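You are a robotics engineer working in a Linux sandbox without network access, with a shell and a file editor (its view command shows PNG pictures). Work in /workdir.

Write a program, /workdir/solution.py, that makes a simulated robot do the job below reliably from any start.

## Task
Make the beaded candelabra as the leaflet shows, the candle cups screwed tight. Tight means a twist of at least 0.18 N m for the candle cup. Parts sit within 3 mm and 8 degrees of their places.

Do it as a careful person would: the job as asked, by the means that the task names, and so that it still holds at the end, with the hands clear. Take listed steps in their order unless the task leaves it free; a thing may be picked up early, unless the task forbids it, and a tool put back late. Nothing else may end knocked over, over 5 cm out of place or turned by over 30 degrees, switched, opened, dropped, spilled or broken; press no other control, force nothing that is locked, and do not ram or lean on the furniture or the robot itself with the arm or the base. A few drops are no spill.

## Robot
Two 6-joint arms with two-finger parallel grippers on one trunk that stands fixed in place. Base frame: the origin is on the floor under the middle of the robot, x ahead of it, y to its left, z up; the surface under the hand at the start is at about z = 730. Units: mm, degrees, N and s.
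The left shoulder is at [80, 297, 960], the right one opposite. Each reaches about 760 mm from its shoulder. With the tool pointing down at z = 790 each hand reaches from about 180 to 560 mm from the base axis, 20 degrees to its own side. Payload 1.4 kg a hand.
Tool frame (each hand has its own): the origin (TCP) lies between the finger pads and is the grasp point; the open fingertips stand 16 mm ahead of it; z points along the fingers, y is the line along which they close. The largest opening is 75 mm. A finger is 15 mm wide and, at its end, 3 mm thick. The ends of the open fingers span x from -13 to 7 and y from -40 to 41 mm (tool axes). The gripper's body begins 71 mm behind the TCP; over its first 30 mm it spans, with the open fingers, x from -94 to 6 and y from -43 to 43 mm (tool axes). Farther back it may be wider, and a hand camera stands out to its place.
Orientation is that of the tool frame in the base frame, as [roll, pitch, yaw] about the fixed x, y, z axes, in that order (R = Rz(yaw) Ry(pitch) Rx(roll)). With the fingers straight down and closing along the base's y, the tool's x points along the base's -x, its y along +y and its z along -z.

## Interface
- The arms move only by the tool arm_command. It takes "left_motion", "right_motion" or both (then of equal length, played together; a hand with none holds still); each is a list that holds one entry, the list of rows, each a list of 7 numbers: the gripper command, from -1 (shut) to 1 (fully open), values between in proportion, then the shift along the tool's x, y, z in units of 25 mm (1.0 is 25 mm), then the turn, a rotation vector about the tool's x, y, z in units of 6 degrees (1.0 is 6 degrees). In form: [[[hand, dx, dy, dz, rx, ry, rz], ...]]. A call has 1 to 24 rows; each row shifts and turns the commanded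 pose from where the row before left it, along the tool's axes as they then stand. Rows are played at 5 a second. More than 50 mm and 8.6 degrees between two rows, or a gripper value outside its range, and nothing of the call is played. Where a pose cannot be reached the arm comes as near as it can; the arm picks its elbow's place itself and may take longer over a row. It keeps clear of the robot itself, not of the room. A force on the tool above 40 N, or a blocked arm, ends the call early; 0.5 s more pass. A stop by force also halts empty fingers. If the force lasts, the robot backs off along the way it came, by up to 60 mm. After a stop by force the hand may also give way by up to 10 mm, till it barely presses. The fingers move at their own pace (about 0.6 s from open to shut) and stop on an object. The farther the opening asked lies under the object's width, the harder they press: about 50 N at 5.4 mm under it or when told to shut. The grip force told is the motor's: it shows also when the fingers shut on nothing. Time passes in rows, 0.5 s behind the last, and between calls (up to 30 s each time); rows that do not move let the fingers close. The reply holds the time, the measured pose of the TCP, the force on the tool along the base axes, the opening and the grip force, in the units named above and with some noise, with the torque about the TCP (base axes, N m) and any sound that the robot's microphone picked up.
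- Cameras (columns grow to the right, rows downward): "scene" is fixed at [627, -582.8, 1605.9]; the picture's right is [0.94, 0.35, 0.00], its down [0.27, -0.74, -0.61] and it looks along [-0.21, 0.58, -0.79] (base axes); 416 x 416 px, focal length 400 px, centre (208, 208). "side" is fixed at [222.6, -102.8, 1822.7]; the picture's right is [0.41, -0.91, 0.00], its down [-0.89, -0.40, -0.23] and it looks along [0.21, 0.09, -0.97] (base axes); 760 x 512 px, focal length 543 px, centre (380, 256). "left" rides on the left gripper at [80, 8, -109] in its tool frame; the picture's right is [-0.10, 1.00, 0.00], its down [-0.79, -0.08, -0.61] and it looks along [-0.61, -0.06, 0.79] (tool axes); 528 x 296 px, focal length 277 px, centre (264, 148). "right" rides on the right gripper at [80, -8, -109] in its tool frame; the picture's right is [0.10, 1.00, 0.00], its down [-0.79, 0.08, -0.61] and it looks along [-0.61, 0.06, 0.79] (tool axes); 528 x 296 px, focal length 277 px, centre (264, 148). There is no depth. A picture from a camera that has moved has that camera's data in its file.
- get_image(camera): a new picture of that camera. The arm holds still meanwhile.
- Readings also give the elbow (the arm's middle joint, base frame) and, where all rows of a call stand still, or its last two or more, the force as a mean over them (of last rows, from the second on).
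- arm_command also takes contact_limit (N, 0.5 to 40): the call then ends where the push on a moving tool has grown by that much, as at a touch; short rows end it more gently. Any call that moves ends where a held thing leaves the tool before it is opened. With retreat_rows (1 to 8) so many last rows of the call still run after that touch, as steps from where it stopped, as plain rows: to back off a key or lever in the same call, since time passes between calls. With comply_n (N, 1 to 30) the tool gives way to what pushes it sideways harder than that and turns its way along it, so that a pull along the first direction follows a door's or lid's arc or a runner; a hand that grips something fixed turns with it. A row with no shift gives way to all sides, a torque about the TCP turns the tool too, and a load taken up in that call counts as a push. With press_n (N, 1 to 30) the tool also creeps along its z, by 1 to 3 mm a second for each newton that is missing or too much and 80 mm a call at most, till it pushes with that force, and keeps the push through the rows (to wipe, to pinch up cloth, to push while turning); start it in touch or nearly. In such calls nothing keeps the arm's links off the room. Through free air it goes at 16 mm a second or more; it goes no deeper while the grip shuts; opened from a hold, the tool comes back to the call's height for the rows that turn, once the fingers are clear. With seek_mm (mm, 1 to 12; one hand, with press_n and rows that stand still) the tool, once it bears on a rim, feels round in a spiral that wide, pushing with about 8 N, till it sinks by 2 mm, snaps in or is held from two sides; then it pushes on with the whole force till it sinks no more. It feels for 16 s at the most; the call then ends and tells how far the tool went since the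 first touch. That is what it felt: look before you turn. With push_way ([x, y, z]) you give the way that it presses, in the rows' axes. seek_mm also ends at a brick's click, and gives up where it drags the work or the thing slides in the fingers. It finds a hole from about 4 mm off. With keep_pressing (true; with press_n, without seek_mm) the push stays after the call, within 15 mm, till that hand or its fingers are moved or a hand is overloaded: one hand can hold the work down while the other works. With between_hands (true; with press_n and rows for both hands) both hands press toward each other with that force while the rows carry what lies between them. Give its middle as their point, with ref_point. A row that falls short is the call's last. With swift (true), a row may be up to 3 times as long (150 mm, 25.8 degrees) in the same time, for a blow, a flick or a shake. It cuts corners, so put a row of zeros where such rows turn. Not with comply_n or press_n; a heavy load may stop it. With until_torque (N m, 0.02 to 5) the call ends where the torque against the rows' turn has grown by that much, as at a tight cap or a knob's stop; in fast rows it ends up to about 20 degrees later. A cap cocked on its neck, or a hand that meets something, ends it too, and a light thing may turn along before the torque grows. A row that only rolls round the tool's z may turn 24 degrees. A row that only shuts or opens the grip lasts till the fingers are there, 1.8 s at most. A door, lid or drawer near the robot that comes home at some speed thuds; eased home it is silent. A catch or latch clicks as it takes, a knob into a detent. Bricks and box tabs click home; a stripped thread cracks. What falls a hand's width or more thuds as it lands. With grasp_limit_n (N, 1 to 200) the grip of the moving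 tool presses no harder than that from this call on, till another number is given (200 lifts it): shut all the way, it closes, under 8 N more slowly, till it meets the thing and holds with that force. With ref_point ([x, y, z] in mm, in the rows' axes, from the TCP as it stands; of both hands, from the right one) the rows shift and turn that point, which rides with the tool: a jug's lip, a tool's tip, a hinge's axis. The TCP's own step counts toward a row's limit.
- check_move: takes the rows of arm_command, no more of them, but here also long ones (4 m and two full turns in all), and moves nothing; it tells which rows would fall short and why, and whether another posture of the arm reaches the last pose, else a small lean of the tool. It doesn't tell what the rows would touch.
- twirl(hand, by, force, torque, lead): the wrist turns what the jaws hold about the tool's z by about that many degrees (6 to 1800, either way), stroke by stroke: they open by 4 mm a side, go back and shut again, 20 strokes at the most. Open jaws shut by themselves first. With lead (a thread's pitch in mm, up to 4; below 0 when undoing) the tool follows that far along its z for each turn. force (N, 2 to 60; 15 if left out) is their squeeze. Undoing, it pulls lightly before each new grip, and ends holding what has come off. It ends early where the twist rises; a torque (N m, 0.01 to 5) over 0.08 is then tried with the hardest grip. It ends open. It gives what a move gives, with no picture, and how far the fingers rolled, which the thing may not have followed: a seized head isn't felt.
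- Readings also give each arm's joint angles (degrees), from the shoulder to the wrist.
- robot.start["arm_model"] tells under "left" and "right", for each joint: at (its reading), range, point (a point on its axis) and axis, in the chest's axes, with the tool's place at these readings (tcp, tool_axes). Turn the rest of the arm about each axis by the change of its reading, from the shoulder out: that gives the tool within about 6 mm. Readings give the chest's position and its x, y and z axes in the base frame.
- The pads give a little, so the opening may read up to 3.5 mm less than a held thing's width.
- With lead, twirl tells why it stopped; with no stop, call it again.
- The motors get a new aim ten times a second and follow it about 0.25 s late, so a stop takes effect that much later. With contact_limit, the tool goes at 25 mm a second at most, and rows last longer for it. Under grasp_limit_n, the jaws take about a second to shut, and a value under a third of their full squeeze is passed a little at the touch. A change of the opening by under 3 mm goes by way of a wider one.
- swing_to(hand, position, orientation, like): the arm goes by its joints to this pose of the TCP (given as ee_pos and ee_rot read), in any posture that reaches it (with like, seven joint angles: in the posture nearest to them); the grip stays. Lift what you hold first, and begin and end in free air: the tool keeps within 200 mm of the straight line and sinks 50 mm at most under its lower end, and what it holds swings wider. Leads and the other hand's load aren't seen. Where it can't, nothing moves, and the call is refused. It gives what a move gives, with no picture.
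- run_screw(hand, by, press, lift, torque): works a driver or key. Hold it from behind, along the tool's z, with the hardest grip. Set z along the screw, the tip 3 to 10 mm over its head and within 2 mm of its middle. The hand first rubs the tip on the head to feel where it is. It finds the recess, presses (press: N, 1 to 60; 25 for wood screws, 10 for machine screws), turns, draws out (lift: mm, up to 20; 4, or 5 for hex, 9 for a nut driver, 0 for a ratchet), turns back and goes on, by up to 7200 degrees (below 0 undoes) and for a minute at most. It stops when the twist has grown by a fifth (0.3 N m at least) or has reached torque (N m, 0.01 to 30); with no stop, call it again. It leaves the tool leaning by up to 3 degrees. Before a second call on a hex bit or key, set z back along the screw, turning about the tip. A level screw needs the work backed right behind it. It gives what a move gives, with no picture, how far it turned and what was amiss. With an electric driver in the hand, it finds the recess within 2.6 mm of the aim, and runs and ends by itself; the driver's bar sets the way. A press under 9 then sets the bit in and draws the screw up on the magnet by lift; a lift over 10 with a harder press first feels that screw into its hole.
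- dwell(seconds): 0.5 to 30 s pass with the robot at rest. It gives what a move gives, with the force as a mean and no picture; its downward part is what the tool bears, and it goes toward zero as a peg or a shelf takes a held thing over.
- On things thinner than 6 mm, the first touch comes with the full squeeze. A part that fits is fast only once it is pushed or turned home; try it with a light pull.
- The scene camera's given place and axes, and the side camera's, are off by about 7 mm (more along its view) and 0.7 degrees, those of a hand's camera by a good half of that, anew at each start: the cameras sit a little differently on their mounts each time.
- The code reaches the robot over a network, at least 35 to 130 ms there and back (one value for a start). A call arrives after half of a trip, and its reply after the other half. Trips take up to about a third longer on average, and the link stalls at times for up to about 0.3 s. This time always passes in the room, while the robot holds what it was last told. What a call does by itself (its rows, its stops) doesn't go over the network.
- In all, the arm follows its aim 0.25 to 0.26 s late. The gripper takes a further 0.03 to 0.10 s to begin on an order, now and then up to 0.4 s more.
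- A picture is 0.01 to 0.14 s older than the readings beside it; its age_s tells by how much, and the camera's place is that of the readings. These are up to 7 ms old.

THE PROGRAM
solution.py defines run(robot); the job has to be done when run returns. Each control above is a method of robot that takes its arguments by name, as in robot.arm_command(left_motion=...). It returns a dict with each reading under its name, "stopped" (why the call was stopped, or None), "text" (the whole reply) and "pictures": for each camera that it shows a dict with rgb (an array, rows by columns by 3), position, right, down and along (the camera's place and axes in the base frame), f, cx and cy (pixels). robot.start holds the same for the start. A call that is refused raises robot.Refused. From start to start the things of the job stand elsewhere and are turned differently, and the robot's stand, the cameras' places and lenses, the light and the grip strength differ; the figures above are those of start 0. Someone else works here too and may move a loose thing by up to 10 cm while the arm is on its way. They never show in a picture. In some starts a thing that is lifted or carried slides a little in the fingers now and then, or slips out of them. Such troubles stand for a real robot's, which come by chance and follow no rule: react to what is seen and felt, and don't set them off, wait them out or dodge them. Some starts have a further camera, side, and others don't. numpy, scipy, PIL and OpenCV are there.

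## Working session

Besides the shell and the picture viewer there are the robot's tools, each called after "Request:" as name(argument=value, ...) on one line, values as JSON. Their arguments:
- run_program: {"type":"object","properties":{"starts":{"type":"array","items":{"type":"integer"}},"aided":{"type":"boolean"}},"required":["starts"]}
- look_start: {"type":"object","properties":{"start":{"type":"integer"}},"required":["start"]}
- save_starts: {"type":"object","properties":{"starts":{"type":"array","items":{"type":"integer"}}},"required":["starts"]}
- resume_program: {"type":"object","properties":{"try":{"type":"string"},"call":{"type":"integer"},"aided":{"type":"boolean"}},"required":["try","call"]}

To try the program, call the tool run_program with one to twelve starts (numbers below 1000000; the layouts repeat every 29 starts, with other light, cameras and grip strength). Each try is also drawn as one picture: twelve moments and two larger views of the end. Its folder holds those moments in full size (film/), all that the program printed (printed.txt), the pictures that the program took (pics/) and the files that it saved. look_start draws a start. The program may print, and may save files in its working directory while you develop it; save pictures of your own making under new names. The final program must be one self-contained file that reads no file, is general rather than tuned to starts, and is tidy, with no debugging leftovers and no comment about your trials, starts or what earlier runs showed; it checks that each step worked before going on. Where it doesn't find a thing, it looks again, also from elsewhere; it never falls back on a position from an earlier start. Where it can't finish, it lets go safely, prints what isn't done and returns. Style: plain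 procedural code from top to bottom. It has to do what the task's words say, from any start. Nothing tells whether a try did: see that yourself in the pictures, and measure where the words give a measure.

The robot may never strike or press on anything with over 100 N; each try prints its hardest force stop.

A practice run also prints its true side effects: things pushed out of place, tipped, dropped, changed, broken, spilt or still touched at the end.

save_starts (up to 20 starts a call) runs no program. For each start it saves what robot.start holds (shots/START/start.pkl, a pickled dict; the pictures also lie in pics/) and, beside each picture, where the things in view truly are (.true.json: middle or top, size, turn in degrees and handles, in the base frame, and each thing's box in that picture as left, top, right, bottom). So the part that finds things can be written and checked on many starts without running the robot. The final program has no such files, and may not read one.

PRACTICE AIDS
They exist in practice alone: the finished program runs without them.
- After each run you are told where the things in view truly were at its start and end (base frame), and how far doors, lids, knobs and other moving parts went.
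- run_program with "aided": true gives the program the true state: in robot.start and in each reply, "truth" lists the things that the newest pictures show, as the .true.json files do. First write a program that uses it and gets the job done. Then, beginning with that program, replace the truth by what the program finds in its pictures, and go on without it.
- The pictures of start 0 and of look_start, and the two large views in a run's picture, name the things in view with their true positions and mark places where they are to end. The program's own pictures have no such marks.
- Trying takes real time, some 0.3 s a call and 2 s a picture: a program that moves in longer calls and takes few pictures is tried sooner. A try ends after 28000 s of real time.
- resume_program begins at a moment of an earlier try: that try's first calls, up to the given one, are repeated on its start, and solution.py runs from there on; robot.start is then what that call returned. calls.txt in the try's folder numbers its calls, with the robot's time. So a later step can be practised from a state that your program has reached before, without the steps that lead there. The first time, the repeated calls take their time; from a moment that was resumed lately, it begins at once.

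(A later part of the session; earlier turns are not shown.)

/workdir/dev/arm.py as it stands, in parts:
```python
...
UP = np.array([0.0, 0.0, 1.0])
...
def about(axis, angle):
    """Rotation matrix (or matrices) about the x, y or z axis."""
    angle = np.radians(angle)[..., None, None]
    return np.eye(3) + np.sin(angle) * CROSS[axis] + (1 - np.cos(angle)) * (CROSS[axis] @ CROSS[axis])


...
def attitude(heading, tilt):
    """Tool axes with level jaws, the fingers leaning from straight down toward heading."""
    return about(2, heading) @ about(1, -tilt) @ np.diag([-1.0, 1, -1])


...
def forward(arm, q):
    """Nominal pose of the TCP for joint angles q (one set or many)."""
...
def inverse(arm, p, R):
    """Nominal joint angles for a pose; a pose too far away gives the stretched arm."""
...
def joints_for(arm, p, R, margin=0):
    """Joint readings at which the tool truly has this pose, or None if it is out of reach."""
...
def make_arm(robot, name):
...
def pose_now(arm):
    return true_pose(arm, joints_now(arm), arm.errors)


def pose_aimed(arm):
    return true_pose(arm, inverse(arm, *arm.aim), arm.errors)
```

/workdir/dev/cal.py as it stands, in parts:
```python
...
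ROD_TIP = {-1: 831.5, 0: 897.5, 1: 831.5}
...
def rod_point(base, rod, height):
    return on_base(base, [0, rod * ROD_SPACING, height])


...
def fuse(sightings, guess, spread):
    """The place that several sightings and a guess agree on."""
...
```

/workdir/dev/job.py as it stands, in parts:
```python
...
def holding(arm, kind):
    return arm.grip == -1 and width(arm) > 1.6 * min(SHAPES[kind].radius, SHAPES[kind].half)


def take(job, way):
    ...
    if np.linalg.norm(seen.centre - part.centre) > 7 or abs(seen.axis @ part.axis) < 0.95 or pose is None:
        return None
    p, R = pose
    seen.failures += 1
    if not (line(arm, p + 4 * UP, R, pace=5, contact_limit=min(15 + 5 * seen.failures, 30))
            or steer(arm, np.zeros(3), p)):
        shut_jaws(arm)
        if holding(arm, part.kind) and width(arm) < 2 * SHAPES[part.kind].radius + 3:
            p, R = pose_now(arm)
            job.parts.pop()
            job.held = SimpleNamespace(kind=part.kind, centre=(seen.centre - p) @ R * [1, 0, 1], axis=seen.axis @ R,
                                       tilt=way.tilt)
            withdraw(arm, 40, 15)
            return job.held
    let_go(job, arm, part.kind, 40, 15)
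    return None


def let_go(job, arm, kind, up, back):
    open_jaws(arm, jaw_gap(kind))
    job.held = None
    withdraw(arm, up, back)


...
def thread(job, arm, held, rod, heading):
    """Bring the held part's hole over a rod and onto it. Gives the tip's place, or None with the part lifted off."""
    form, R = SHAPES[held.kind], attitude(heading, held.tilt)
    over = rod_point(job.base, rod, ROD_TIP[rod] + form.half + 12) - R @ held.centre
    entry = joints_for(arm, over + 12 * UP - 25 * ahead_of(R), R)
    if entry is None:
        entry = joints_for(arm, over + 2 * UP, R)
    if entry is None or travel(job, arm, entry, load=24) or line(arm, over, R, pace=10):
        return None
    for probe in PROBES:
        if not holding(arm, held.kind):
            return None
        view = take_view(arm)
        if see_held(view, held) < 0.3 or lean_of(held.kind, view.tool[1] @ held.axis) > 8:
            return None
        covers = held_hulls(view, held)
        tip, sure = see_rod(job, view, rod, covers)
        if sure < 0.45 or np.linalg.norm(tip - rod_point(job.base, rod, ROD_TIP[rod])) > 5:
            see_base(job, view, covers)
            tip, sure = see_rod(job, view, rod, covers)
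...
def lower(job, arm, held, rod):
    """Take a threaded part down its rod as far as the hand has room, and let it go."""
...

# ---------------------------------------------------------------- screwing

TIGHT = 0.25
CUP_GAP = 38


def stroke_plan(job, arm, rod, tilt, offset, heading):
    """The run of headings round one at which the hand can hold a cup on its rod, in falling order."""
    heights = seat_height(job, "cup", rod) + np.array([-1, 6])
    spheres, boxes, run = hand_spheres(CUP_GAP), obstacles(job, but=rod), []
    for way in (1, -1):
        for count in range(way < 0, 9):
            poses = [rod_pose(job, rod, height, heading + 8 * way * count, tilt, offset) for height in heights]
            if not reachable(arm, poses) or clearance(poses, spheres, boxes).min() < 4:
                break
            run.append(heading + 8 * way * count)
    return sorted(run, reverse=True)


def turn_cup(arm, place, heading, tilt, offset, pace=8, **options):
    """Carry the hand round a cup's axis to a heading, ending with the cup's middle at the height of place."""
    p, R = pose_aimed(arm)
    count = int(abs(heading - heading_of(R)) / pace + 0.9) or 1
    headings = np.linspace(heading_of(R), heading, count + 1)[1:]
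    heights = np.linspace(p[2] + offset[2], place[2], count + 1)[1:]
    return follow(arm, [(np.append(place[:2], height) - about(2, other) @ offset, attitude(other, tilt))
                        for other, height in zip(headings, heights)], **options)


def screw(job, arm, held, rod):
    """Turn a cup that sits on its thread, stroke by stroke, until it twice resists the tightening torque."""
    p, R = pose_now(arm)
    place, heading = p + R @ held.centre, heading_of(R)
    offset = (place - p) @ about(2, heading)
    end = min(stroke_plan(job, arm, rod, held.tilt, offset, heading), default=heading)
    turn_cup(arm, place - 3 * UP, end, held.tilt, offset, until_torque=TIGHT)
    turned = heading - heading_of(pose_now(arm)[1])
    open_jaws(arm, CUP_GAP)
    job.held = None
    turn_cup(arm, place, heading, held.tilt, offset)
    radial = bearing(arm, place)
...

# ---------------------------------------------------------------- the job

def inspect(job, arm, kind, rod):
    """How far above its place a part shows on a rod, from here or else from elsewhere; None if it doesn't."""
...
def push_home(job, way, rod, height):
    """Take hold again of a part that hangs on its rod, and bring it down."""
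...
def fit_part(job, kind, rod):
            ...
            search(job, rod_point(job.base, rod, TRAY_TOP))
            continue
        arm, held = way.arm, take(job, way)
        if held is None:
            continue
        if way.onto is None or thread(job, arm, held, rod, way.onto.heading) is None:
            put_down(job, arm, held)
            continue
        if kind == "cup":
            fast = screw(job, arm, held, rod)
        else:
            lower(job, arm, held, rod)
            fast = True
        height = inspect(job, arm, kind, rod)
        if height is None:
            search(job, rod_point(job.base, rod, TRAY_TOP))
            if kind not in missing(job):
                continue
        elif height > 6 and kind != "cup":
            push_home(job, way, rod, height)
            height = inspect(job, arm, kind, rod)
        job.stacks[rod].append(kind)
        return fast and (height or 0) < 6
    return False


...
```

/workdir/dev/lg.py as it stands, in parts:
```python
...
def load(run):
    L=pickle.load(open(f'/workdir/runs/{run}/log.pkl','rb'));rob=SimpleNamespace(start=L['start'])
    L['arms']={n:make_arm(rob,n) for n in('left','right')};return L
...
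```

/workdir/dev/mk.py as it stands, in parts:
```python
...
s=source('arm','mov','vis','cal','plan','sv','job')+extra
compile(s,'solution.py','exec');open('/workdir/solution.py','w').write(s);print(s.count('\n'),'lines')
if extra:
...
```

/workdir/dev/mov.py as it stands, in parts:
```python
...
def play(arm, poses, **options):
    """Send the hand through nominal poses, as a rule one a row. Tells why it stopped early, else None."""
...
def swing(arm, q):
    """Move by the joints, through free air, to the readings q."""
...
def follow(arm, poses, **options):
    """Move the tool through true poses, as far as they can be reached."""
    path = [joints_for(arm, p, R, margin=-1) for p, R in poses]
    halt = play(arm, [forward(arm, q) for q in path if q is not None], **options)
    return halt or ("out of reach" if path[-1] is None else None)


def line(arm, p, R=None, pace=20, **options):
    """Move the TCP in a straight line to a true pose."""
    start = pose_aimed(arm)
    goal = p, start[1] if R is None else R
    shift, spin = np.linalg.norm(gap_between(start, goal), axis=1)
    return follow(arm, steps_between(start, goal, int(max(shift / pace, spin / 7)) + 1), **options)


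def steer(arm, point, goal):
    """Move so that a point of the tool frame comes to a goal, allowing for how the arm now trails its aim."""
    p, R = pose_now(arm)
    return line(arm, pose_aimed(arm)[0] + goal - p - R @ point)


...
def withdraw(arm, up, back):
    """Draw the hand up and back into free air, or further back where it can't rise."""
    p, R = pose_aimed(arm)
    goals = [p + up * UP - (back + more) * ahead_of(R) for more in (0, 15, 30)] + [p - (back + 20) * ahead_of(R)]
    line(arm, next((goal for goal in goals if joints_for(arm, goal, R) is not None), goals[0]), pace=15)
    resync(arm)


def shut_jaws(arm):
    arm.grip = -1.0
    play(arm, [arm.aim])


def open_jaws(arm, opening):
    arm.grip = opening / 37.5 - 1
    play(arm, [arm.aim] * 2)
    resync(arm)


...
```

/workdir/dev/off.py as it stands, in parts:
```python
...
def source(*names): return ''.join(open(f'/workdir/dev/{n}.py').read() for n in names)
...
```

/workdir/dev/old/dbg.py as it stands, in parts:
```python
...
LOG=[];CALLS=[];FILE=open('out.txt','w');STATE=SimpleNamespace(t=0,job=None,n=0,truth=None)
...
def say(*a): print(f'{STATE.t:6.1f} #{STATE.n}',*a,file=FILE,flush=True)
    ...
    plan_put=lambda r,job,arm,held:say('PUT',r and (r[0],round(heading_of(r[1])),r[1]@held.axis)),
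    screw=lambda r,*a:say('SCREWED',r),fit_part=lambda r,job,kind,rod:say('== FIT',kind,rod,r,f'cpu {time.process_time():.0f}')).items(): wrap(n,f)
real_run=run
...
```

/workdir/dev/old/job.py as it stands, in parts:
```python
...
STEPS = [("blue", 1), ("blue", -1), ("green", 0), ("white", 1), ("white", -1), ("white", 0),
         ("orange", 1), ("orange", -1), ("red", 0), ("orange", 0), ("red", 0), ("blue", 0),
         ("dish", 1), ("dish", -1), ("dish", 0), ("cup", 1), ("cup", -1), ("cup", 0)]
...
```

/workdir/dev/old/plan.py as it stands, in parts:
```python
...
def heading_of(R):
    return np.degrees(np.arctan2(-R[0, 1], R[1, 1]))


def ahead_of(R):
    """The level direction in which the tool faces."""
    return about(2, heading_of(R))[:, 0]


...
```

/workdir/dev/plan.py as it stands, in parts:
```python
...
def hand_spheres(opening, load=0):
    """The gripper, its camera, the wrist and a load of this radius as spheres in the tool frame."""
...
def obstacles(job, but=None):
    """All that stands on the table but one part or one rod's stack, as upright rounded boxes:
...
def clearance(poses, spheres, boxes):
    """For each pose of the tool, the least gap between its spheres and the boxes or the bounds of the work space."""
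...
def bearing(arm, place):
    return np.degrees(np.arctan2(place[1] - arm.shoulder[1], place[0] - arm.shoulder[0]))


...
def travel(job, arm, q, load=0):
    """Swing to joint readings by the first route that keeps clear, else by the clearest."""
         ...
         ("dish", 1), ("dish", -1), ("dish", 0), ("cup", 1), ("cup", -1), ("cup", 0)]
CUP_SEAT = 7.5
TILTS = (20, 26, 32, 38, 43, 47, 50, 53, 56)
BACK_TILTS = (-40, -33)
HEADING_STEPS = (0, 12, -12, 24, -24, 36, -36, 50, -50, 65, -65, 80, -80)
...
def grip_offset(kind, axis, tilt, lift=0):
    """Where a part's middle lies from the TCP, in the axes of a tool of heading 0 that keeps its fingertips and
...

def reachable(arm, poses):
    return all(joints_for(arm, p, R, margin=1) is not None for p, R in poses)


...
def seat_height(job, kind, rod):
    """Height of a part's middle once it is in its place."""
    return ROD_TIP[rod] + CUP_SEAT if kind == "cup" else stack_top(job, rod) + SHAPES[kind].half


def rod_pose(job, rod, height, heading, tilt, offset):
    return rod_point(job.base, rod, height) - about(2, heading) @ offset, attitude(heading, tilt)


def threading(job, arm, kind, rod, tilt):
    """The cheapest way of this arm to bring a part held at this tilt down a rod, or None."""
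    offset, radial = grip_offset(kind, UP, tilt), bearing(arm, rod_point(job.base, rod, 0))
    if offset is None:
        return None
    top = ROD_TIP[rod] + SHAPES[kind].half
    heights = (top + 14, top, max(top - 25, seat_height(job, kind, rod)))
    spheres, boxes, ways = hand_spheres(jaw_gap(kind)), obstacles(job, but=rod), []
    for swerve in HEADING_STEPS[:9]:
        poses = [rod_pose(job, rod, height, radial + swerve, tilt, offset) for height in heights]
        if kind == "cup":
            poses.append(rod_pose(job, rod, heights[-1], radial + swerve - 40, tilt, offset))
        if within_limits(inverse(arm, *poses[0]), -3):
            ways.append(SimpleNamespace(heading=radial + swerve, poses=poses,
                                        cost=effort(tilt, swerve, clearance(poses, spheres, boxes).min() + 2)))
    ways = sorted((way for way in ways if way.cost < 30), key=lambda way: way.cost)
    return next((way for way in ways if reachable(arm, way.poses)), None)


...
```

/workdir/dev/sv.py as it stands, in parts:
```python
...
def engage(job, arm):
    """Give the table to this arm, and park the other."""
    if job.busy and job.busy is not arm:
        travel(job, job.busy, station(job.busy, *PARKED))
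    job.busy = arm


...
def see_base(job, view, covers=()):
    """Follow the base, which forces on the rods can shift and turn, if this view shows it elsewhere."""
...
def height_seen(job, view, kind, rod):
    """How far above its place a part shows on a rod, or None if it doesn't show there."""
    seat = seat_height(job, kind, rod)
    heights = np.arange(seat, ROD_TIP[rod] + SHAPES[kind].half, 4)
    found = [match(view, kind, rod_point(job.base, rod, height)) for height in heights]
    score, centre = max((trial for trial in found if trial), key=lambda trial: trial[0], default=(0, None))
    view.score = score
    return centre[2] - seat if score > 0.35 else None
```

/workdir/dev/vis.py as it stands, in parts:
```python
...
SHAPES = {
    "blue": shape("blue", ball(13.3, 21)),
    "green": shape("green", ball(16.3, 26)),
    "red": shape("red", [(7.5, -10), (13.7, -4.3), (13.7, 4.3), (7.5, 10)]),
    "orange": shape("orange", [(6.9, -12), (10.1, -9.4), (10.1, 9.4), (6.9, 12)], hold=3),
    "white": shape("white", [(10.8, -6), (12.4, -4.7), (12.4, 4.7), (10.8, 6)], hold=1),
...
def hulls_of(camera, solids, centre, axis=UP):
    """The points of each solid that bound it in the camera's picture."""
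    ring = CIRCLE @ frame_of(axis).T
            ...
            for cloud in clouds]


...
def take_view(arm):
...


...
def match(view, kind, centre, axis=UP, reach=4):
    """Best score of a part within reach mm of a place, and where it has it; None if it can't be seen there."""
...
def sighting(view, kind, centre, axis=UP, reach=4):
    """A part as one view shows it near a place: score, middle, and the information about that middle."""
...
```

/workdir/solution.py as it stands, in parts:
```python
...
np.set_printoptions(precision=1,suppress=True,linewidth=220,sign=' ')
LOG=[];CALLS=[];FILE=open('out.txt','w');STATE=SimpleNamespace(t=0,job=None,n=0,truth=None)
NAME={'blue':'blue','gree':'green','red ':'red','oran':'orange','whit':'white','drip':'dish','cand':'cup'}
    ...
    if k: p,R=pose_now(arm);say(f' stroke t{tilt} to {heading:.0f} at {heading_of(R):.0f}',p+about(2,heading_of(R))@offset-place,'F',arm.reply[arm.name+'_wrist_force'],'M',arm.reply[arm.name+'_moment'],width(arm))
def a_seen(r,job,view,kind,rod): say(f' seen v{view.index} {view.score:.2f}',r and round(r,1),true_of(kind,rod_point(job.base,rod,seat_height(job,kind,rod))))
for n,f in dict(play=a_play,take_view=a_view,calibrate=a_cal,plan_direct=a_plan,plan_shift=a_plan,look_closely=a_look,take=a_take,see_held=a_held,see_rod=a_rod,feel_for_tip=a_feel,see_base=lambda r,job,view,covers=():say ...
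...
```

```bash
cd /workdir && cat dev/cal.py
```

```text
# ---------------------------------------------------------------- finding the base and the parts

NEEDED = {"blue": 3, "green": 1, "red": 2, "orange": 3, "white": 3, "dish": 3, "cup": 3}
TABLE, TRAY_TOP, RIM_TOP, BASE_TOP, COLLAR_TOP = 730.0, 739.0, 744.0, 757.0, 760.0
TRAY, BASE = np.array([136.0, 300]), np.array([37.0, 114])
ROD_SPACING, ROD_RADIUS = 78.0, 3.0
ROD_TIP = {-1: 831.5, 0: 897.5, 1: 831.5}
GRID = np.stack(np.meshgrid(np.arange(220, 850, 3.0), np.arange(-580, 580, 3.0), [0], indexing="ij"), -1)[:, :, 0]


def on_base(base, points):
    """Points of the candelabra's own frame (heights as they are) in the robot's; base is x, y and yaw."""
    return np.asarray(points) @ about(2, base[2]).T + [base[0], base[1], 0]


def off_base(base, points):
    return (points - [base[0], base[1], 0]) @ about(2, base[2])


def rod_point(base, rod, height):
    return on_base(base, [0, rod * ROD_SPACING, height])


def ground(job, places):
    """Height of what lies under places, and the distance to the nearest step in it."""
    tray = (np.abs(off_base(job.tray, places)[..., :2]) - TRAY).max(-1)
    slab = (np.abs(off_base(job.base, places)[..., :2]) - BASE).max(-1)
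    return np.where(slab < 0, BASE_TOP, np.where(tray < 0, TRAY_TOP, TABLE)), np.minimum(abs(tray), abs(slab))


def from_above(views, colour, height):
    """The table as these views show it from above: a grid at this height, and the likeness to a colour on it."""
    grid = GRID + np.multiply.outer(height, UP)
    total, weight = np.zeros(grid.shape[:2], np.float32), np.full(grid.shape[:2], 1e-3, np.float32)
    for view in views:
        pixels = project(view.camera, grid)
        distance = np.linalg.norm(grid - view.camera[0], axis=-1)
        seen = sample(view.free, pixels) * np.minimum(250 / distance, 1.3) ** 4 * (distance < 520)
        total += seen * sample(likeness(view.tone, colour), pixels)
        weight += seen
    return grid, total / weight


def ring_mean(image, inner, outer):
    """Mean of a grid's values from inner to outer mm round each of its places."""
    radius = 3 * np.hypot(*np.mgrid[-7:8, -7:8])
    ring = (radius >= inner) & (radius < outer)
    return cv2.filter2D(image, -1, ring / ring.sum())


def guesses(views, kind, floor):
    """Places of a kind of part, the likeliest first: a blob of its colour, or for a white bead a pale ring."""
    form = SHAPES[kind]
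    if kind == "white":
        grid, pale = from_above(views, "pale", floor + 2 * form.half)
        blob = ring_mean(pale, 5, 10) - np.maximum(pale, ring_mean(pale, 13, 19))
        grid, least = grid - form.half * UP, 0.003
    else:
        grid, colour = from_above(views, form.colour, floor + form.half)
        blob = cv2.GaussianBlur(colour, (0, 0), form.radius / 5) - cv2.GaussianBlur(colour, (0, 0), form.radius / 2)
        least = 0.06
    peaks = (blob == cv2.dilate(blob, np.ones((9, 9)))) & (blob > least)
    return grid[peaks][np.argsort(-blob[peaks])]


def fuse(sightings, guess, spread):
    """The place that several sightings and a guess agree on."""
    total = np.diag(1 / np.square(spread))
    pull = total @ guess
    for s in sightings:
        weight = np.linalg.inv(4 * np.linalg.inv(s.information + 1e-4 * np.eye(3)) + 0.5 * np.eye(3))
        total, pull = total + weight, pull + weight @ s.centre
    return np.linalg.solve(total, pull)


def examine(views, kind, guess, axis=UP, reach=12, slack=6):
    """A part of this kind as the views show it within reach mm of a guess whose height is good to slack mm."""
    centre = guess
    for radius in (reach, 3):
        seen = [sighting(view, kind, centre, axis, radius)
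                for view in views if np.linalg.norm(centre - view.camera[0]) < 520]
        seen = sorted((s for s in seen if s), key=lambda s: -s.score)
        if not seen:
            return None
        good = [s for s in seen if s.score > 0.7 * seen[0].score] or seen[:1]
        centre = fuse(good, guess, [50, 50, slack])
    score = np.mean([s.score for s in seen[:len(seen) // 2 + 1]])
    return SimpleNamespace(kind=kind, centre=centre, axis=axis, sightings=good, score=score, slack=5, rod=None,
                           failures=0)


def identify(job, views, kind, guess, reach=12):
    """A part resting near a guess: upright if it clearly looks so, else in the lie that fits best."""
    floor, step = ground(job, guess)
    at_step = step < SHAPES[kind].radius + 5

    def resting(place, axis, radius):
        middle = np.append(place[:2], floor + rest_height(kind, axis))
        return examine(views, kind, middle, axis, radius, 4 if at_step else 0.5)

    upright = resting(guess, UP, reach)
    if upright is None or upright.score < 0.25:
        return None
    brass = SHAPES[kind].colour == "brass"
    leans = [20] * bool(at_step) + {"blue": [45, 68], "green": [45, 68], "red": [45]}.get(kind, [])
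    axes = [turn(lean * way) @ UP for lean in leans for way in CIRCLE[::4]]
    axes += list(CIRCLE[:48 if brass else 24:2]) + [-UP] * brass
    views = [s.view for s in upright.sightings[:3]]
    others = [resting(upright.centre, axis, 6) for axis in axes]
    best = max((part for part in others if part), key=lambda part: part.score, default=upright)
    again = resting(upright.centre, UP, 6) or upright
    return best if best.score > again.score + 0.05 else upright


def find_base(views):
    """Place and yaw of the slate base, or None."""
    grid, slate = from_above(views, "slate", BASE_TOP)
    brass = cv2.GaussianBlur(from_above(views, "brass", COLLAR_TOP)[1], (0, 0), 2)
    pad = np.mgrid[-48:49, -48:49].transpose(1, 2, 0) * 3.0
    best = (0, None)
    for yaw in range(-30, 31, 3):
        local = pad @ about(2, yaw)[:2, :2]
        rods = sum(np.linalg.norm(local - [0, rod * ROD_SPACING], axis=-1) < 7 for rod in ROD_TIP)
        slab = (np.abs(local) < BASE).all(-1)
        score = cv2.filter2D(slate, -1, slab / slab.sum()) + cv2.filter2D(brass, -1, rods / rods.sum())
        if score.max() > best[0]:
            best = (score.max(), np.append(grid.reshape(-1, 3)[score.argmax(), :2], yaw))
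    return best[1] if best[0] > 0.7 else None


def find_leaflet(views, base):
    """Front, right and left end of the leaflet's foot in the candelabra's frame; if unseen, all behind the tray."""
    grid, white = from_above(views, "white", TABLE + 3)
    local = off_base(base, grid)
    paper = (white > 0.55) & (local[..., 0] > TRAY[0]) & (np.abs(local[..., 1]) < TRAY[1] + 100)
    paper = cv2.morphologyEx(paper.astype(np.uint8), cv2.MORPH_OPEN, np.ones((3, 3)))
    count, labels, stats, _ = cv2.connectedComponentsWithStats(paper)
    if count < 2 or stats[1:, cv2.CC_STAT_AREA].max() < 300:
        return np.array([TRAY[0] + 20, -TRAY[1] / 2, TRAY[1] / 2])
    sheet = local[labels == 1 + stats[1:, cv2.CC_STAT_AREA].argmax()]
    foot = sheet[sheet[:, 0] < sheet[:, 0].min() + 45]
    return np.array([foot[:, 0].min(), foot[:, 1].min(), foot[:, 1].max()])


def vacant(job, place):
    """Whether a further part could lie here: off the leaflet, the rods and the known parts."""
    x, y, _ = off_base(job.tray, place)
    front, right, left = job.leaflet
    taken = [part.centre for part in job.parts] + [rod_point(job.base, rod, 0) for rod in ROD_TIP]
    return not (x > front and right < y < left) and all(np.hypot(*(place - other)[:2]) > 19 for other in taken)


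def letdowns(job, place):
    """How often the hand has come here for a part in vain."""
    return sum(np.linalg.norm(place - other) < 12 for other in job.letdowns)


def find_parts(job, views, wanted, any_lie=False):
    """Add to the job's loose parts up to the wanted numbers of each kind, the surest first."""
    floor, found = ground(job, GRID)[0], []
    for kind, count in wanted.items():
        places = [guess for guess in guesses(views, kind, floor)[:60] if vacant(job, guess)]
        for guess in places[:count + {"white": 16, "dish": 9, "cup": 9}.get(kind, 3)]:
            part = identify(job, views, kind, guess) if any_lie else examine(views, kind, guess)
            if part:
                part.score -= 0.15 * letdowns(job, part.centre) + 0.1 * (len(part.sightings) == 1)
                found += [part] * bool(part.score > 0.5)
    wanted = dict(wanted)
    for part in sorted(found, key=lambda part: -part.score):
        if wanted[part.kind] and vacant(job, part.centre):
            job.parts.append(part)
            wanted[part.kind] -= 1


# ---------------------------------------------------------------- calibration

FINGERTIP = np.array([6.0, 1, 15])
FINGER_RIM = np.array([[6, 12.5, -28], [6, 7, -10], [6, 2, 15], [6, 0, 15], [-5, 0, 15], [-25, 0, -13]], float)


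def find_fingertips(arm, views):
    """Pixels of the two open fingertips, which stand still while all behind them blurs."""
    still = np.mean([view.rgb for view in views], 0).astype(np.float32)
    view = SimpleNamespace(camera=hand_camera(arm), slopes=slopes_of(cv2.GaussianBlur(still, (0, 0), 0.7)),
                           free=np.ones(still.shape[:2], np.float32))
    tips = []
    for side in (1, -1):
        points, ways = along_polygon(finger_points(FINGER_RIM, 75, side), 60)
        pixels, normals = drawn(view.camera, points, ways)
        tip = finger_points(FINGERTIP, 75, side)
        shifts = shifts_within(28)
        move = shifted(view, tip, shifts[np.argmax(edge_score(view, pixels[:, None] + shifts, normals))]) - tip
        across = view.camera[1].T[:2]
        step = fit_edges(view, points + move, ways, slides(points, across), [3, 3])[0]
        tips.append(project(view.camera, tip + move + step @ across))
    return np.array(tips)


def adjust(arms, marks, base=None):
    """Fit both arms' errors, the marks' places and the base to all sightings of the marks."""
    seen = [(index, s) for index, mark in enumerate(marks) for s in mark.sightings]
    loose = np.array([mark.rod is None for mark in marks], bool)
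    start = np.array([mark.centre for mark in marks]).reshape(-1, 3)
    slack = np.array([[100, 100, mark.slack] for mark in marks]).reshape(-1, 3)[loose]
    fixed = np.array([[0, mark.rod * ROD_SPACING, mark.centre[2]] for mark in marks if mark.rod is not None])
    tips = np.array([finger_points(FINGERTIP, 75, side) for side in (1, -1)])
    own = [[(index, s) for index, s in seen if s.view.arm is arm] for arm in arms]
    data = [(np.array([index for index, _ in rows], int), np.array([s.view.q for _, s in rows]).reshape(-1, 6),
             np.array([s.pixel for _, s in rows]).reshape(-1, 2)) for rows in own]
    count = len(SPREAD) * len(arms)

    def unpack(x):
        places = start.copy()
        places[loose] += x[count + 3:].reshape(-1, 3)
        if len(fixed):
            places[~loose] = on_base(base + x[count:count + 3], fixed)
        return x[:count].reshape(len(arms), -1) * SPREAD + USUAL, places

    def misfit(x):
        errors, places = unpack(x)
        pixels = []
        for arm, error, (index, q, pixel) in zip(arms, errors, data):
            mount = (arm.mount[0] + error[20:23], arm.mount[1] @ turn(error[23:26]))
            pixels.append(2 * (project(mount, tips) - arm.tips))
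            if len(index):
                p, R = camera_pose(arm, q, error)
                local = np.einsum("ni,nij->nj", places[index] - p, R)
                pixels.append(local[:, :2] / local[:, 2:] * FOCAL + PRINCIPAL - pixel)
        pixels = np.concatenate(pixels).ravel()
        return np.concatenate([pixels / (1 + pixels ** 2 / 2) ** 0.3, x[:count], x[count:count + 3] / 100,
                               (x[count + 3:].reshape(-1, 3) / slack).ravel()])

    first = np.concatenate([(arm.errors - USUAL) / SPREAD for arm in arms] + [np.zeros(3 + 3 * loose.sum())])
    x = least_squares(misfit, first, ftol=1e-4, max_nfev=25).x
    errors, places = unpack(x)
    for arm, error in zip(arms, errors):
        arm.errors = error
    for mark, place in zip(marks, places):
        mark.centre = place
    return None if base is None else base + x[count:count + 3]


def align_wrist(arm, sightings):
    """Search for the wrist's zeros at which this arm's views agree best on where the beads lie."""
    q = np.array([s.view.q for s in sightings])
    ways = np.array([np.append((s.pixel - PRINCIPAL) / FOCAL, 1) for s in sightings])
    heights = np.array([735 + SHAPES[s.kind].half for s in sightings])
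    pairs = np.array([[a.kind == b.kind and a.view is not b.view for a in sightings] for b in sightings])

    def agreement(errors):
        p, R = camera_pose(arm, q, errors)
        way = np.einsum("nij,nj->ni", R, ways)
        places = p + way * ((heights - p[:, 2]) / way[:, 2])[:, None]
        return (pairs / (1 + ((places[:, None] - places) ** 2).sum(-1) / 64)).sum()

    grid = itertools.product(range(-10, 11, 2), range(-6, 7, 2), range(-8, 9, 2))
    arm.errors = max((np.r_[arm.errors[:3], zeros, arm.errors[6:]] for zeros in grid), key=agreement)


def gather(sightings, gap):
    """Group sightings of one kind that point to the same place."""
    marks = []
    for s in sorted(sightings, key=lambda s: -s.information.trace()):
        place = on_level(s.view.camera, s.pixel, 735 + SHAPES[s.kind].half)
        near = [m for m in marks if m.kind == s.kind and np.linalg.norm(m.centre - place) < gap]
        if not near:
            marks.append(SimpleNamespace(kind=s.kind, centre=place, sightings=[s], slack=5, rod=None))
        elif all(other.view is not s.view for other in near[0].sightings):
            near[0].sightings.append(s)
    return [mark for mark in marks if len(mark.sightings) > 1]


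def calibrate(job, views):
    """Learn both arms' errors from their views of the table, and where everything is. False if the base isn't seen."""
    def refit(marks, base=None):
        base = adjust(job.arms, marks, base)
        for view in views:
            settle_view(view)
        return base

    for arm in job.arms:
        arm.tips = find_fingertips(arm, [view for view in views if view.arm is arm])
    refit([])
    beads = [sighting(view, kind, guess, reach=7) for view in views for kind in ("blue", "green", "red", "orange")
             for guess in guesses([view], kind, 735)[:4]]
    beads = [s for s in beads if s and s.score > 0.6]
    for arm in job.arms:
        own = [s for s in beads if s.view.arm is arm]
        if own:
            align_wrist(arm, own)
    for view in views:
        settle_view(view)
    for gap in (25, 15):
        refit(gather(beads, gap))
    base = find_base(views)
    collars = [] if base is None else [examine(views, "collar", rod_point(base, rod, COLLAR_TOP - 1.5)) for rod in ROD_TIP]
    if not collars or not all(collar and collar.score > 0.4 for collar in collars):
        return False
    for rod, collar in zip(ROD_TIP, collars):
        collar.rod, collar.centre[2] = rod, COLLAR_TOP - 1.5
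    job.base, job.tray, job.leaflet, job.parts = base, base, find_leaflet(views, base), []
    find_parts(job, views, NEEDED)
    sure = [part for part in job.parts if part.score > 0.7]
    for part in sure:
        height, step = ground(job, part.centre)
        if step > SHAPES[part.kind].radius + 5:
            part.centre[2], part.slack = height + SHAPES[part.kind].half, 0.5
    job.base = job.tray = refit(sure + collars, base)
    return True
```

```bash
cd /workdir && cat dev/t4.py dev/off.py dev/common.py
```

```text
from off import *
exec(source('arm','mov','vis','cal','plan','sv','job'))
np.set_printoptions(precision=0,suppress=True,linewidth=200)
from multiprocessing import Pool
B=pickle.load(open('dev/bases.pkl','rb'))
def one(s):
    st,T=common.load(s);rob=SimpleNamespace(start=st);A=[make_arm(rob,n) for n in('left','right')]
    base=np.array([*B[s],0.]);P=[(NAME[x['name'][:4]],np.array(x['centre'])) for x in T]
    job=SimpleNamespace(arms=A,busy=None,base=base,tray=base,leaflet=np.array([165,-150,130]),stacks={r:[] for r in ROD_TIP},parts=[SimpleNamespace(kind=k,centre=c,axis=UP,failures=0) for k,c in P])
    if s in S009: job.leaflet=pickle.load(open(f'runs/009_start{s}/cal.pkl','rb'))[3]
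    o=[];t=time.time()
    for part in [p for p in job.parts if hemmed_in(job,p)]:
        w=plan_shift(job,[part]);o.append(f'HEMMED {part.kind} {off_base(base,part.centre)} {w and (w.tilt,w.lift,round(w.cost))}')
        if w:
            job.parts=[p for p in job.parts if p is not w.part];p,R=w.pose;held=SimpleNamespace(kind=part.kind,centre=(w.part.centre-p)@R,axis=UP@R,tilt=w.tilt)
            p,R=plan_put(job,w.arm,held);w.part.centre=p+R@held.centre;job.parts.append(w.part)
    for kind,rod in STEPS[:15+sum(p.kind=='cup' for p in job.parts)]:
        for n in range(3):
            w=plan_direct(job,kind,rod) or plan_shift(job,[p for p in job.parts if p.kind==kind])
            if w is None: o.append(f'NONE {kind} {[off_base(base,p.centre) for p in job.parts if p.kind==kind]}');break
            job.parts=[p for p in job.parts if p is not w.part];job.busy=w.arm
            if w.onto:
                if w.cost>6 or w.lift: o.append(f"{kind}{w.tilt}^{w.lift}/{w.cost:.0f}{off_base(base,w.part.centre)}")
                break
            p,R=w.pose;held=SimpleNamespace(kind=kind,centre=(w.part.centre-p)@R,axis=UP@R,tilt=w.tilt);o.append(f'[shift {kind} t{w.tilt}^{w.lift} {w.cost:.0f} {off_base(base,w.part.centre)}]')
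            p,R=plan_put(job,w.arm,held);w.part.centre=p+R@held.centre;job.parts.append(w.part)
        job.stacks[rod].append(kind)
    return f'{s} {B[s]} {time.time()-t:.0f}s '+' '.join(o)
for r in Pool(2).map(one,range(29)): print(r)
import sys;sys.path.insert(0,'dev')
import pickle,time,os,common
def source(*names): return ''.join(open(f'/workdir/dev/{n}.py').read() for n in names)
NAME={'blue':'blue','gree':'green','red ':'red','oran':'orange','whit':'white','drip':'dish','cand':'cup'}
S009=(1,3,5,6,11,15,16,18,21,27,31,36)
def load9(s,G):
    from types import SimpleNamespace
    import numpy as np
    L=pickle.load(open(f'/workdir/runs/009_start{s}/log.pkl','rb'));rob=SimpleNamespace(start=L[-1]['start'])
    A={n:G['make_arm'](rob,n) for n in('left','right')}
    V=[G['make_view'](A[x['name']],x['pic'],75) for x in L[:-1]]
    T=[(NAME[x['name'][:4]],np.array(x['centre']),x['tilt']) for x in common.load(s)[1]]
    return list(A.values()),V,T
def draw(G,view,items,im=None):
    import cv2,numpy as np
    im=view.rgb.copy() if im is None else im;k=im.shape[1]/528
    for kind,c,*ax in items:
        if (c-view.camera[0])@view.camera[1][:,2]<60: continue
        for (P,W),col in zip(G['outline'](view.camera,kind,c,*ax),((255,0,255),(0,255,255))):
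            for u in (G['project'](view.camera,P)+.5)*k-.5:
                if (abs(u)<3000).all(): cv2.circle(im,(int(round(u[0]*8)),int(round(u[1]*8))),int(3*k),col,-1,cv2.LINE_AA,3)
    return im
import json,pickle,numpy as np,cv2
def load(i):
    s=pickle.load(open(f'/workdir/shots/{i}/start.pkl','rb'))
    t={}
    for c in ['scene','side','left','right']:
        try:
            for x in json.load(open(f'/workdir/shots/{i}/pics/000_{c}.true.json'))['things']:
                t[(x['name'],tuple(x['centre']))]=x
        except FileNotFoundError: pass
    return s,list(t.values())
```

```bash
cd /workdir && mkdir -p dev/old/v13 && cp dev/{arm,mov,vis,cal,plan,sv,job,dbg}.py dev/old/v13/ && python3 - <<'E'
import re
def sub(f,a,b):
    s=open(f).read();assert s.count(a)==1,(f,a,s.count(a));open(f,'w').write(s.replace(a,b))
sub('dev/mov.py','''    """Move the tool through true poses, as far as they can be reached."""
    path = [joints_for(arm, p, R, margin=-1) for p, R in poses]
    halt = play(arm, [forward(arm, q) for q in path if q is not None], **options)
''','''    """Move the tool through true poses, as far as they can be reached; a straight elbow goes slowly, lest it swing."""
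    path = [joints_for(arm, p, R, margin=-1) for p, R in poses]
    stops = [inverse(arm, *arm.aim)] + [q for q in path if q is not None]
    steps = [q for a, b in zip(stops, stops[1:]) for q in np.linspace(a, b, int(7 * abs(b[2] - a[2]) / b[2]) + 2)[1:]]
    halt = play(arm, [forward(arm, q) for q in steps], **options)
''')
sub('dev/mov.py','''    p, R = pose_now(arm)
    return line(arm, pose_aimed(arm)[0] + goal - p - R @ point)
''','''    return line(arm, goal - pose_now(arm)[1] @ point + np.clip(trailing(arm), -6, 6))
''')
sub('dev/mov.py','''def steer(arm, point, goal):''','''def trailing(arm):
    return pose_aimed(arm)[0] - pose_now(arm)[0]


def steer(arm, point, goal):''')
sub('dev/plan.py','''def reachable(arm, poses):
    return all(joints_for(arm, p, R, margin=1) is not None for p, R in poses)
''','''def reachable(arm, poses, elbow=0):
    """Whether the arm can take all these poses, with its elbow bent at least so far."""
    return all(q is not None and q[2] > elbow for q in (joints_for(arm, p, R, margin=1) for p, R in poses))
''')
sub('dev/plan.py','''    return next((way for way in ways if reachable(arm, way.poses)), None)''','''    return next((way for way in ways if reachable(arm, way.poses, STEADY_ELBOW)), None)''')
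sub('dev/plan.py','''CUP_SEAT = 7.5
''','''CUP_SEAT = 7.5
STEADY_ELBOW = 40
''')
sub('dev/sv.py','''    view.score = score
''','')
s=open('dev/job.py').read()
a=s.index('# ---------------------------------------------------------------- screwing');b=s.index('# ---------------------------------------------------------------- the job')
s=s[:a]+'''# ---------------------------------------------------------------- screwing

# Twists in N m: one that ends a stroke, and one that shows a cup to be tight with room for the reading's error.
FIRM, TIGHT = 0.2, 0.33
CUP_GAP = 40


def stroke_plan(job, arm, rod, tilt, heading):
    """The run of headings round one at which the hand can hold a cup on its rod, in falling order."""
    heights, offset = seat_height(job, "cup", rod) + np.array([-1, 6]), grip_offset("cup", UP, tilt)
    spheres, boxes, run = hand_spheres(CUP_GAP), obstacles(job, but=rod), []
    for way in (1, -1):
        for count in range(way < 0, 9):
            poses = [rod_pose(job, rod, height, heading + 8 * way * count, tilt, offset) for height in heights]
            if not reachable(arm, poses, STEADY_ELBOW) or clearance(poses, spheres, boxes).min() < 4:
                break
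            run.append(heading + 8 * way * count)
    return sorted(run, reverse=True)


def turn_cup(arm, place, heading, tilt, offset, pace=8, **options):
    """Carry the hand round a cup's axis to a heading, ending with the cup's middle at the height of place."""
    p, R = pose_aimed(arm)
    count = int(abs(heading - heading_of(R)) / pace + 0.9) or 1
    headings = np.linspace(heading_of(R), heading, count + 1)[1:]
    heights = np.linspace(p[2] + offset[2], place[2], count + 1)[1:]
    return follow(arm, [(np.append(place[:2], height) - about(2, other) @ offset, attitude(other, tilt))
                        for other, height in zip(headings, heights)], **options)


def start_thread(job, arm, held, rod):
    """Give a cup that has found its rod a first turn, and let it go."""
    p, R = pose_now(arm)
    place, heading = p + R @ held.centre, heading_of(R)
    offset = (place - p) @ about(2, heading)
    end = min(stroke_plan(job, arm, rod, held.tilt, heading), default=heading)
    turn_cup(arm, place - 3 * UP, end, held.tilt, offset, until_torque=FIRM)
    open_jaws(arm, CUP_GAP)
    turn_cup(arm, place, heading, held.tilt, offset)
    let_go(job, arm, "cup", 5, 35)


def see_cup(job, arm, rod, place):
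    """Where the cup on a rod shows now, or None. The base is followed if it has moved with the cup."""
    view = take_view(arm)
    for reach in (6, 20):
        seen = sighting(view, "cup", place, reach=reach)
        if seen and seen.score > 0.55:
            place = fuse([seen], place, [reach / 2, reach / 2, 1])
            if np.hypot(*(place - rod_point(job.base, rod, 0))[:2]) > 4:
                see_base(job, view, hulls_of(view.camera, SHAPES["cup"].solids, place))
            return place
    return None


def reach_cup(job, arm, rod, heading, tilt):
    """Bring the open jaws round the cup on a rod. Gives its place, or None."""
    R, offset = attitude(heading, tilt), about(2, heading) @ grip_offset("cup", UP, tilt)
    place = rod_point(job.base, rod, seat_height(job, "cup", rod) + 3)
    arm.grip = CUP_GAP / 37.5 - 1
    entry = joints_for(arm, place - offset - 35 * ahead_of(R), R)
    if entry is None or travel(job, arm, entry):
        return None
    place = see_cup(job, arm, rod, place)
    return None if place is None or line(arm, place - offset, R, pace=5, contact_limit=15) else place


def tighten(arm, place, tilt, offset):
    """Turn a gripped cup on in small steps. Tells whether it came to resist with the full twist."""
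    first = heading_of(pose_aimed(arm)[1])
    for heading in first - np.arange(2, 22, 2):
        follow(arm, [(place - about(2, heading) @ offset, attitude(heading, tilt))] * 3)
        force, moment = (np.array(arm.reply[arm.name + name]) for name in ("_wrist_force", "_moment"))
        if (moment - np.cross(about(2, heading) @ offset / 1000, force))[2] > TIGHT:
            return True
    return False


def screw(job, rod):
    """Turn the cup on a rod, stroke by stroke, until it is tight. Tells whether it is."""
    def room(choice):
        arm, tilt = choice
        run = stroke_plan(job, arm, rod, tilt, bearing(arm, rod_point(job.base, rod, 0)))
        return len(run) + 3 * (arm is job.busy) - abs(tilt - 35) / 12

    arm, tilt = max(itertools.product(job.arms, TILTS[:-2]), key=room)
    engage(job, arm)
    offset, radial = grip_offset("cup", UP, tilt), bearing(arm, rod_point(job.base, rod, 0))
    place, turned, misses, firm, tight = None, 0, 0, False, False
    while not tight and misses < 6 and turned < 1900:
        run = stroke_plan(job, arm, rod, tilt, radial)
        if len(run) < 4:
            break
        if place is None:
            place = reach_cup(job, arm, rod, run[(len(run) // 2 + 2 * misses) % len(run)], tilt)
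        if place is not None:
            turn_cup(arm, place, run[(len(run) - 4) // 2 if firm else 0], tilt, offset)
            place = see_cup(job, arm, rod, place)
        if place is not None:
            steer(arm, attitude(0, tilt).T @ offset, place)
            shut_jaws(arm)
        if place is None or not holding(arm, "cup"):
            withdraw(arm, 25 * (arm.grip == -1), 35)
            place, misses = None, misses + 1
            continue
        heading = heading_of(pose_now(arm)[1])
        if firm:
            tight, firm = tighten(arm, place - UP, tilt, offset), False
        else:
            pace = 8 if turned + run[0] - run[-1] < 1200 else 4
            firm = "torque" in (turn_cup(arm, place - 2 * UP, run[-1], tilt, offset, pace, until_torque=FIRM) or "")
        turned += max(heading - heading_of(pose_now(arm)[1]), 20)
        open_jaws(arm, CUP_GAP)
    if place is not None:
        turn_cup(arm, place, radial, tilt, offset)
        withdraw(arm, 10, 35)
    return tight


'''+s[b:]
open('dev/job.py','w').write(s)
sub('dev/job.py','''        if kind == "cup":
            fast = screw(job, arm, held, rod)
        else:
            lower(job, arm, held, rod)
            fast = True
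        height''','''        (start_thread if kind == "cup" else lower)(job, arm, held, rod)
        height''')
sub('dev/job.py','''        elif height > 6 and kind != "cup":
            push_home(job, way, rod, height)
            height = inspect(job, arm, kind, rod)
        job.stacks[rod].append(kind)
        return fast and (height or 0) < 6
''','''        if kind == "cup":
            height = inspect(job, job.busy, kind, rod) if screw(job, rod) else np.inf
        elif height is not None and height > 6:
            push_home(job, way, rod, height)
            height = inspect(job, arm, kind, rod)
        job.stacks[rod].append(kind)
        return height is None or height < 6
''')
sub('dev/job.py','''                continue
            travel(job, arm, joints_for(arm, *pose))
''','''                continue
            travel(job, arm, joints_for(arm, *pose))
''')
sub('dev/job.py','''or line(arm, over, R, pace=10):
        return None
''','''or line(arm, over, R, pace=10):
        return None
    if np.linalg.norm(trailing(arm)) > 10:
        return None
''')
E
sed -n '/^def fit_part/,/^def clear/p' dev/job.py
```

```text
def fit_part(job, kind, rod):
    """Get one part of this kind to its place on a rod. Tells whether it is there."""
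    searches = 0
    for _ in range(16):
        way = plan_direct(job, kind, rod) or plan_shift(job, [part for part in job.parts if part.kind == kind])
        if way is None:
            if searches == 2:
                return False
            searches, job.parts = searches + 1, [part for part in job.parts if part.kind != kind]
            search(job, rod_point(job.base, rod, TRAY_TOP))
            continue
        arm, held = way.arm, take(job, way)
        if held is None:
            continue
        if way.onto is None or thread(job, arm, held, rod, way.onto.heading) is None:
            put_down(job, arm, held)
            continue
        (start_thread if kind == "cup" else lower)(job, arm, held, rod)
        height = inspect(job, arm, kind, rod)
        if height is None:
            search(job, rod_point(job.base, rod, TRAY_TOP))
            if kind not in missing(job):
                continue
        if kind == "cup":
            height = inspect(job, job.busy, kind, rod) if screw(job, rod) else np.inf
        elif height is not None and height > 6:
            push_home(job, way, rod, height)
            height = inspect(job, arm, kind, rod)
        job.stacks[rod].append(kind)
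        return height is None or height < 6
    return False


def clear_the_way(job):
```

```bash
cd /workdir && python3 - <<'E'
def sub(f,a,b):
    s=open(f).read();assert s.count(a)==1,(f,a,s.count(a));open(f,'w').write(s.replace(a,b))
sub('dev/job.py','''            tight, firm = tighten(arm, place - UP, tilt, offset), False
''','''            tight, firm, misses = tighten(arm, place - UP, tilt, offset), False, misses + 1
''')
sub('dev/dbg.py','''say(f' seen v{view.index} {view.score:.2f}',r''','''say(f' seen v{view.index} {(match(view,kind,rod_point(job.base,rod,seat_height(job,kind,rod)+(r or 0))) or [0])[0]:.2f}',r''')
sub('dev/dbg.py','''    screw=lambda''','''    see_cup=lambda r,job,arm,rod,place:say(f' cup v{len(LOG)-1}',None if r is None else (r-rod_point(job.base,rod,seat_height(job,'cup',rod)),(r-place)@about(2,heading_of(arm.aim[1])))),
    tighten=lambda r,arm,*a:say('TIGHTEN',r,[c['M'][2] for c in CALLS[-10:] if c['who'].startswith('tighten')]),
    screw=lambda''')
E
cat > dev/t5.py <<'E'
from off import *
exec(source('arm','mov','vis','cal','plan','sv','job'))
B=pickle.load(open('dev/bases.pkl','rb'))
st,T=common.load(0);rob=SimpleNamespace(start=st);A=[make_arm(rob,n) for n in('left','right')]
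for b in sorted({tuple(np.round(np.array(v)/10)*10) for v in dict(enumerate(B) if isinstance(B,list) else B).values()}):
  for yaw in (0,):
    base=np.array([*b,yaw]);job=SimpleNamespace(arms=A,busy=None,base=base,tray=base,leaflet=np.array([165,-150,130]),stacks={r:[k for k,o in STEPS[:15] if o==r] for r in ROD_TIP},parts=[])
    o=[]
    for rod in (1,-1,0):
        o.append(' | '.join(f'{a.name[0]} '+','.join(str(len(stroke_plan(job,a,rod,t,bearing(a,rod_point(base,rod,0))))) for t in TILTS[:-2]) for a in A));job.stacks[rod].append('cup')
    print(b,yaw,'  ||  '.join(o))
E
python3 dev/t5.py | sed 's/np.float64//g'; timeout 550 python3 dev/t4.py
```

```text
((530.0), (-60.0)) 0 l 0,13,15,16,16,16,16 | r 0,5,11,7,7,7,8  ||  l 0,0,0,0,0,0,0 | r 17,17,17,14,14,14,14  ||  l 0,0,0,7,11,11,13 | r 0,11,15,17,17,17,17
((530.0), (-0.0)) 0 l 17,17,17,15,15,15,15 | r 0,0,0,0,0,0,0  ||  l 0,0,0,0,0,0,0 | r 17,17,17,15,15,15,15  ||  l 0,0,9,13,15,15,15 | r 0,0,9,13,15,15,15
((530.0), (40.0)) 0 l 17,17,17,15,15,15,15 | r 0,0,0,0,0,0,0  ||  l 0,0,9,0,0,0,0 | r 9,15,17,16,16,16,16  ||  l 0,9,13,15,17,17,17 | r 0,0,0,9,11,13,13
((530.0), (100.0)) 0 l 17,17,17,14,14,14,14 | r 0,0,0,0,0,0,0  ||  l 0,13,15,0,0,0,0 | r 0,5,11,13,15,15,16  ||  l 9,15,17,17,17,17,17 | r 0,0,0,0,5,9,11
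((580.0), (-0.0)) 0 l 0,7,13,14,14,15,15 | r 0,0,0,0,0,0,0  ||  l 0,0,0,0,0,0,0 | r 0,7,13,14,14,15,15  ||  l 0,0,0,5,9,11,11 | r 0,0,0,5,9,11,11
((580.0), (140.0)) 0 l 13,17,17,13,13,13,13 | r 0,0,0,0,0,0,0  ||  l 0,3,11,7,8,8,8 | r 0,0,0,0,7,9,11  ||  l 0,5,11,15,15,17,17 | r 0,0,0,0,0,0,0
0 (530, 45) 5s 
1 (530, -55) 6s 
2 (530, -55) 6s 
3 (530, -5) 7s HEMMED red [  82. -308.  740.] (56, 2, 8) HEMMED orange [ 264. -194.  742.] None NONE orange [array([ 264., -194.,  742.])] dish38^0/6[ -14. -320.  735.]
4 (530, -55) 6s 
5 (530, -55) 6s 
6 (530, 45) 5s dish50^0/7[224. 253. 735.]
7 (530, -55) 6s 
8 (530, -55) 5s 
9 (530, 45) 6s [shift cup t32^0 0 [  87. -112.  757.]]
10 (530, -5) 6s 
11 (530, 45) 5s 
12 (530, 45) 5s 
13 (530, 45) 5s 
14 (530, -55) 5s 
15 (530, 95) 6s green56^0/7[  59. -316.  746.] [shift cup t50^0 2 [ 196. -247.  748.]]
16 (530, 45) 7s HEMMED orange [235. 257. 742.] (53, 11, 9) [shift cup t32^0 0 [  46. -343.  748.]]
17 (580, -5) 5s HEMMED cup [ 96. -36. 757.] (47, 0, 1)
18 (530, 45) 5s 
19 (530, 95) 6s [shift cup t32^0 0 [ -39. -358.  748.]]
20 (530, -55) 5s 
21 (580, -5) 5s HEMMED green [ 111. -317.  743.] (56, 2, 8) blue56^0/6[107. -27. 749.]
22 (530, 95) 5s 
23 (530, -55) 5s 
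24 (530, 45) 6s [shift cup t43^0 1 [ 192. -274.  748.]]
25 (530, 45) 5s 
26 (580, 145) 4s 
27 (530, -5) 5s 
28 (530, -5) 5s 
```

```bash
cd /workdir && python3 dev/mk.py dbg && python3 - <<'E'
import ast,builtins,sys
src=open('/workdir/solution.py').read();t=ast.parse(src)
G={};exec(src.replace("FILE=open('out.txt','w')","FILE=None"),G)
import symtable
def walk(s):
    for x in s.get_symbols():
        if x.is_global() and x.is_referenced() and x.get_name() not in G and not hasattr(builtins,x.get_name()): print('undefined',x.get_name(),s.get_name())
    for c in s.get_children(): walk(c)
walk(symtable.symtable(src,'s','exec'));print('ok')
E
```

```text
1738 lines
undefined axis top
undefined a top
undefined k top
ok
```

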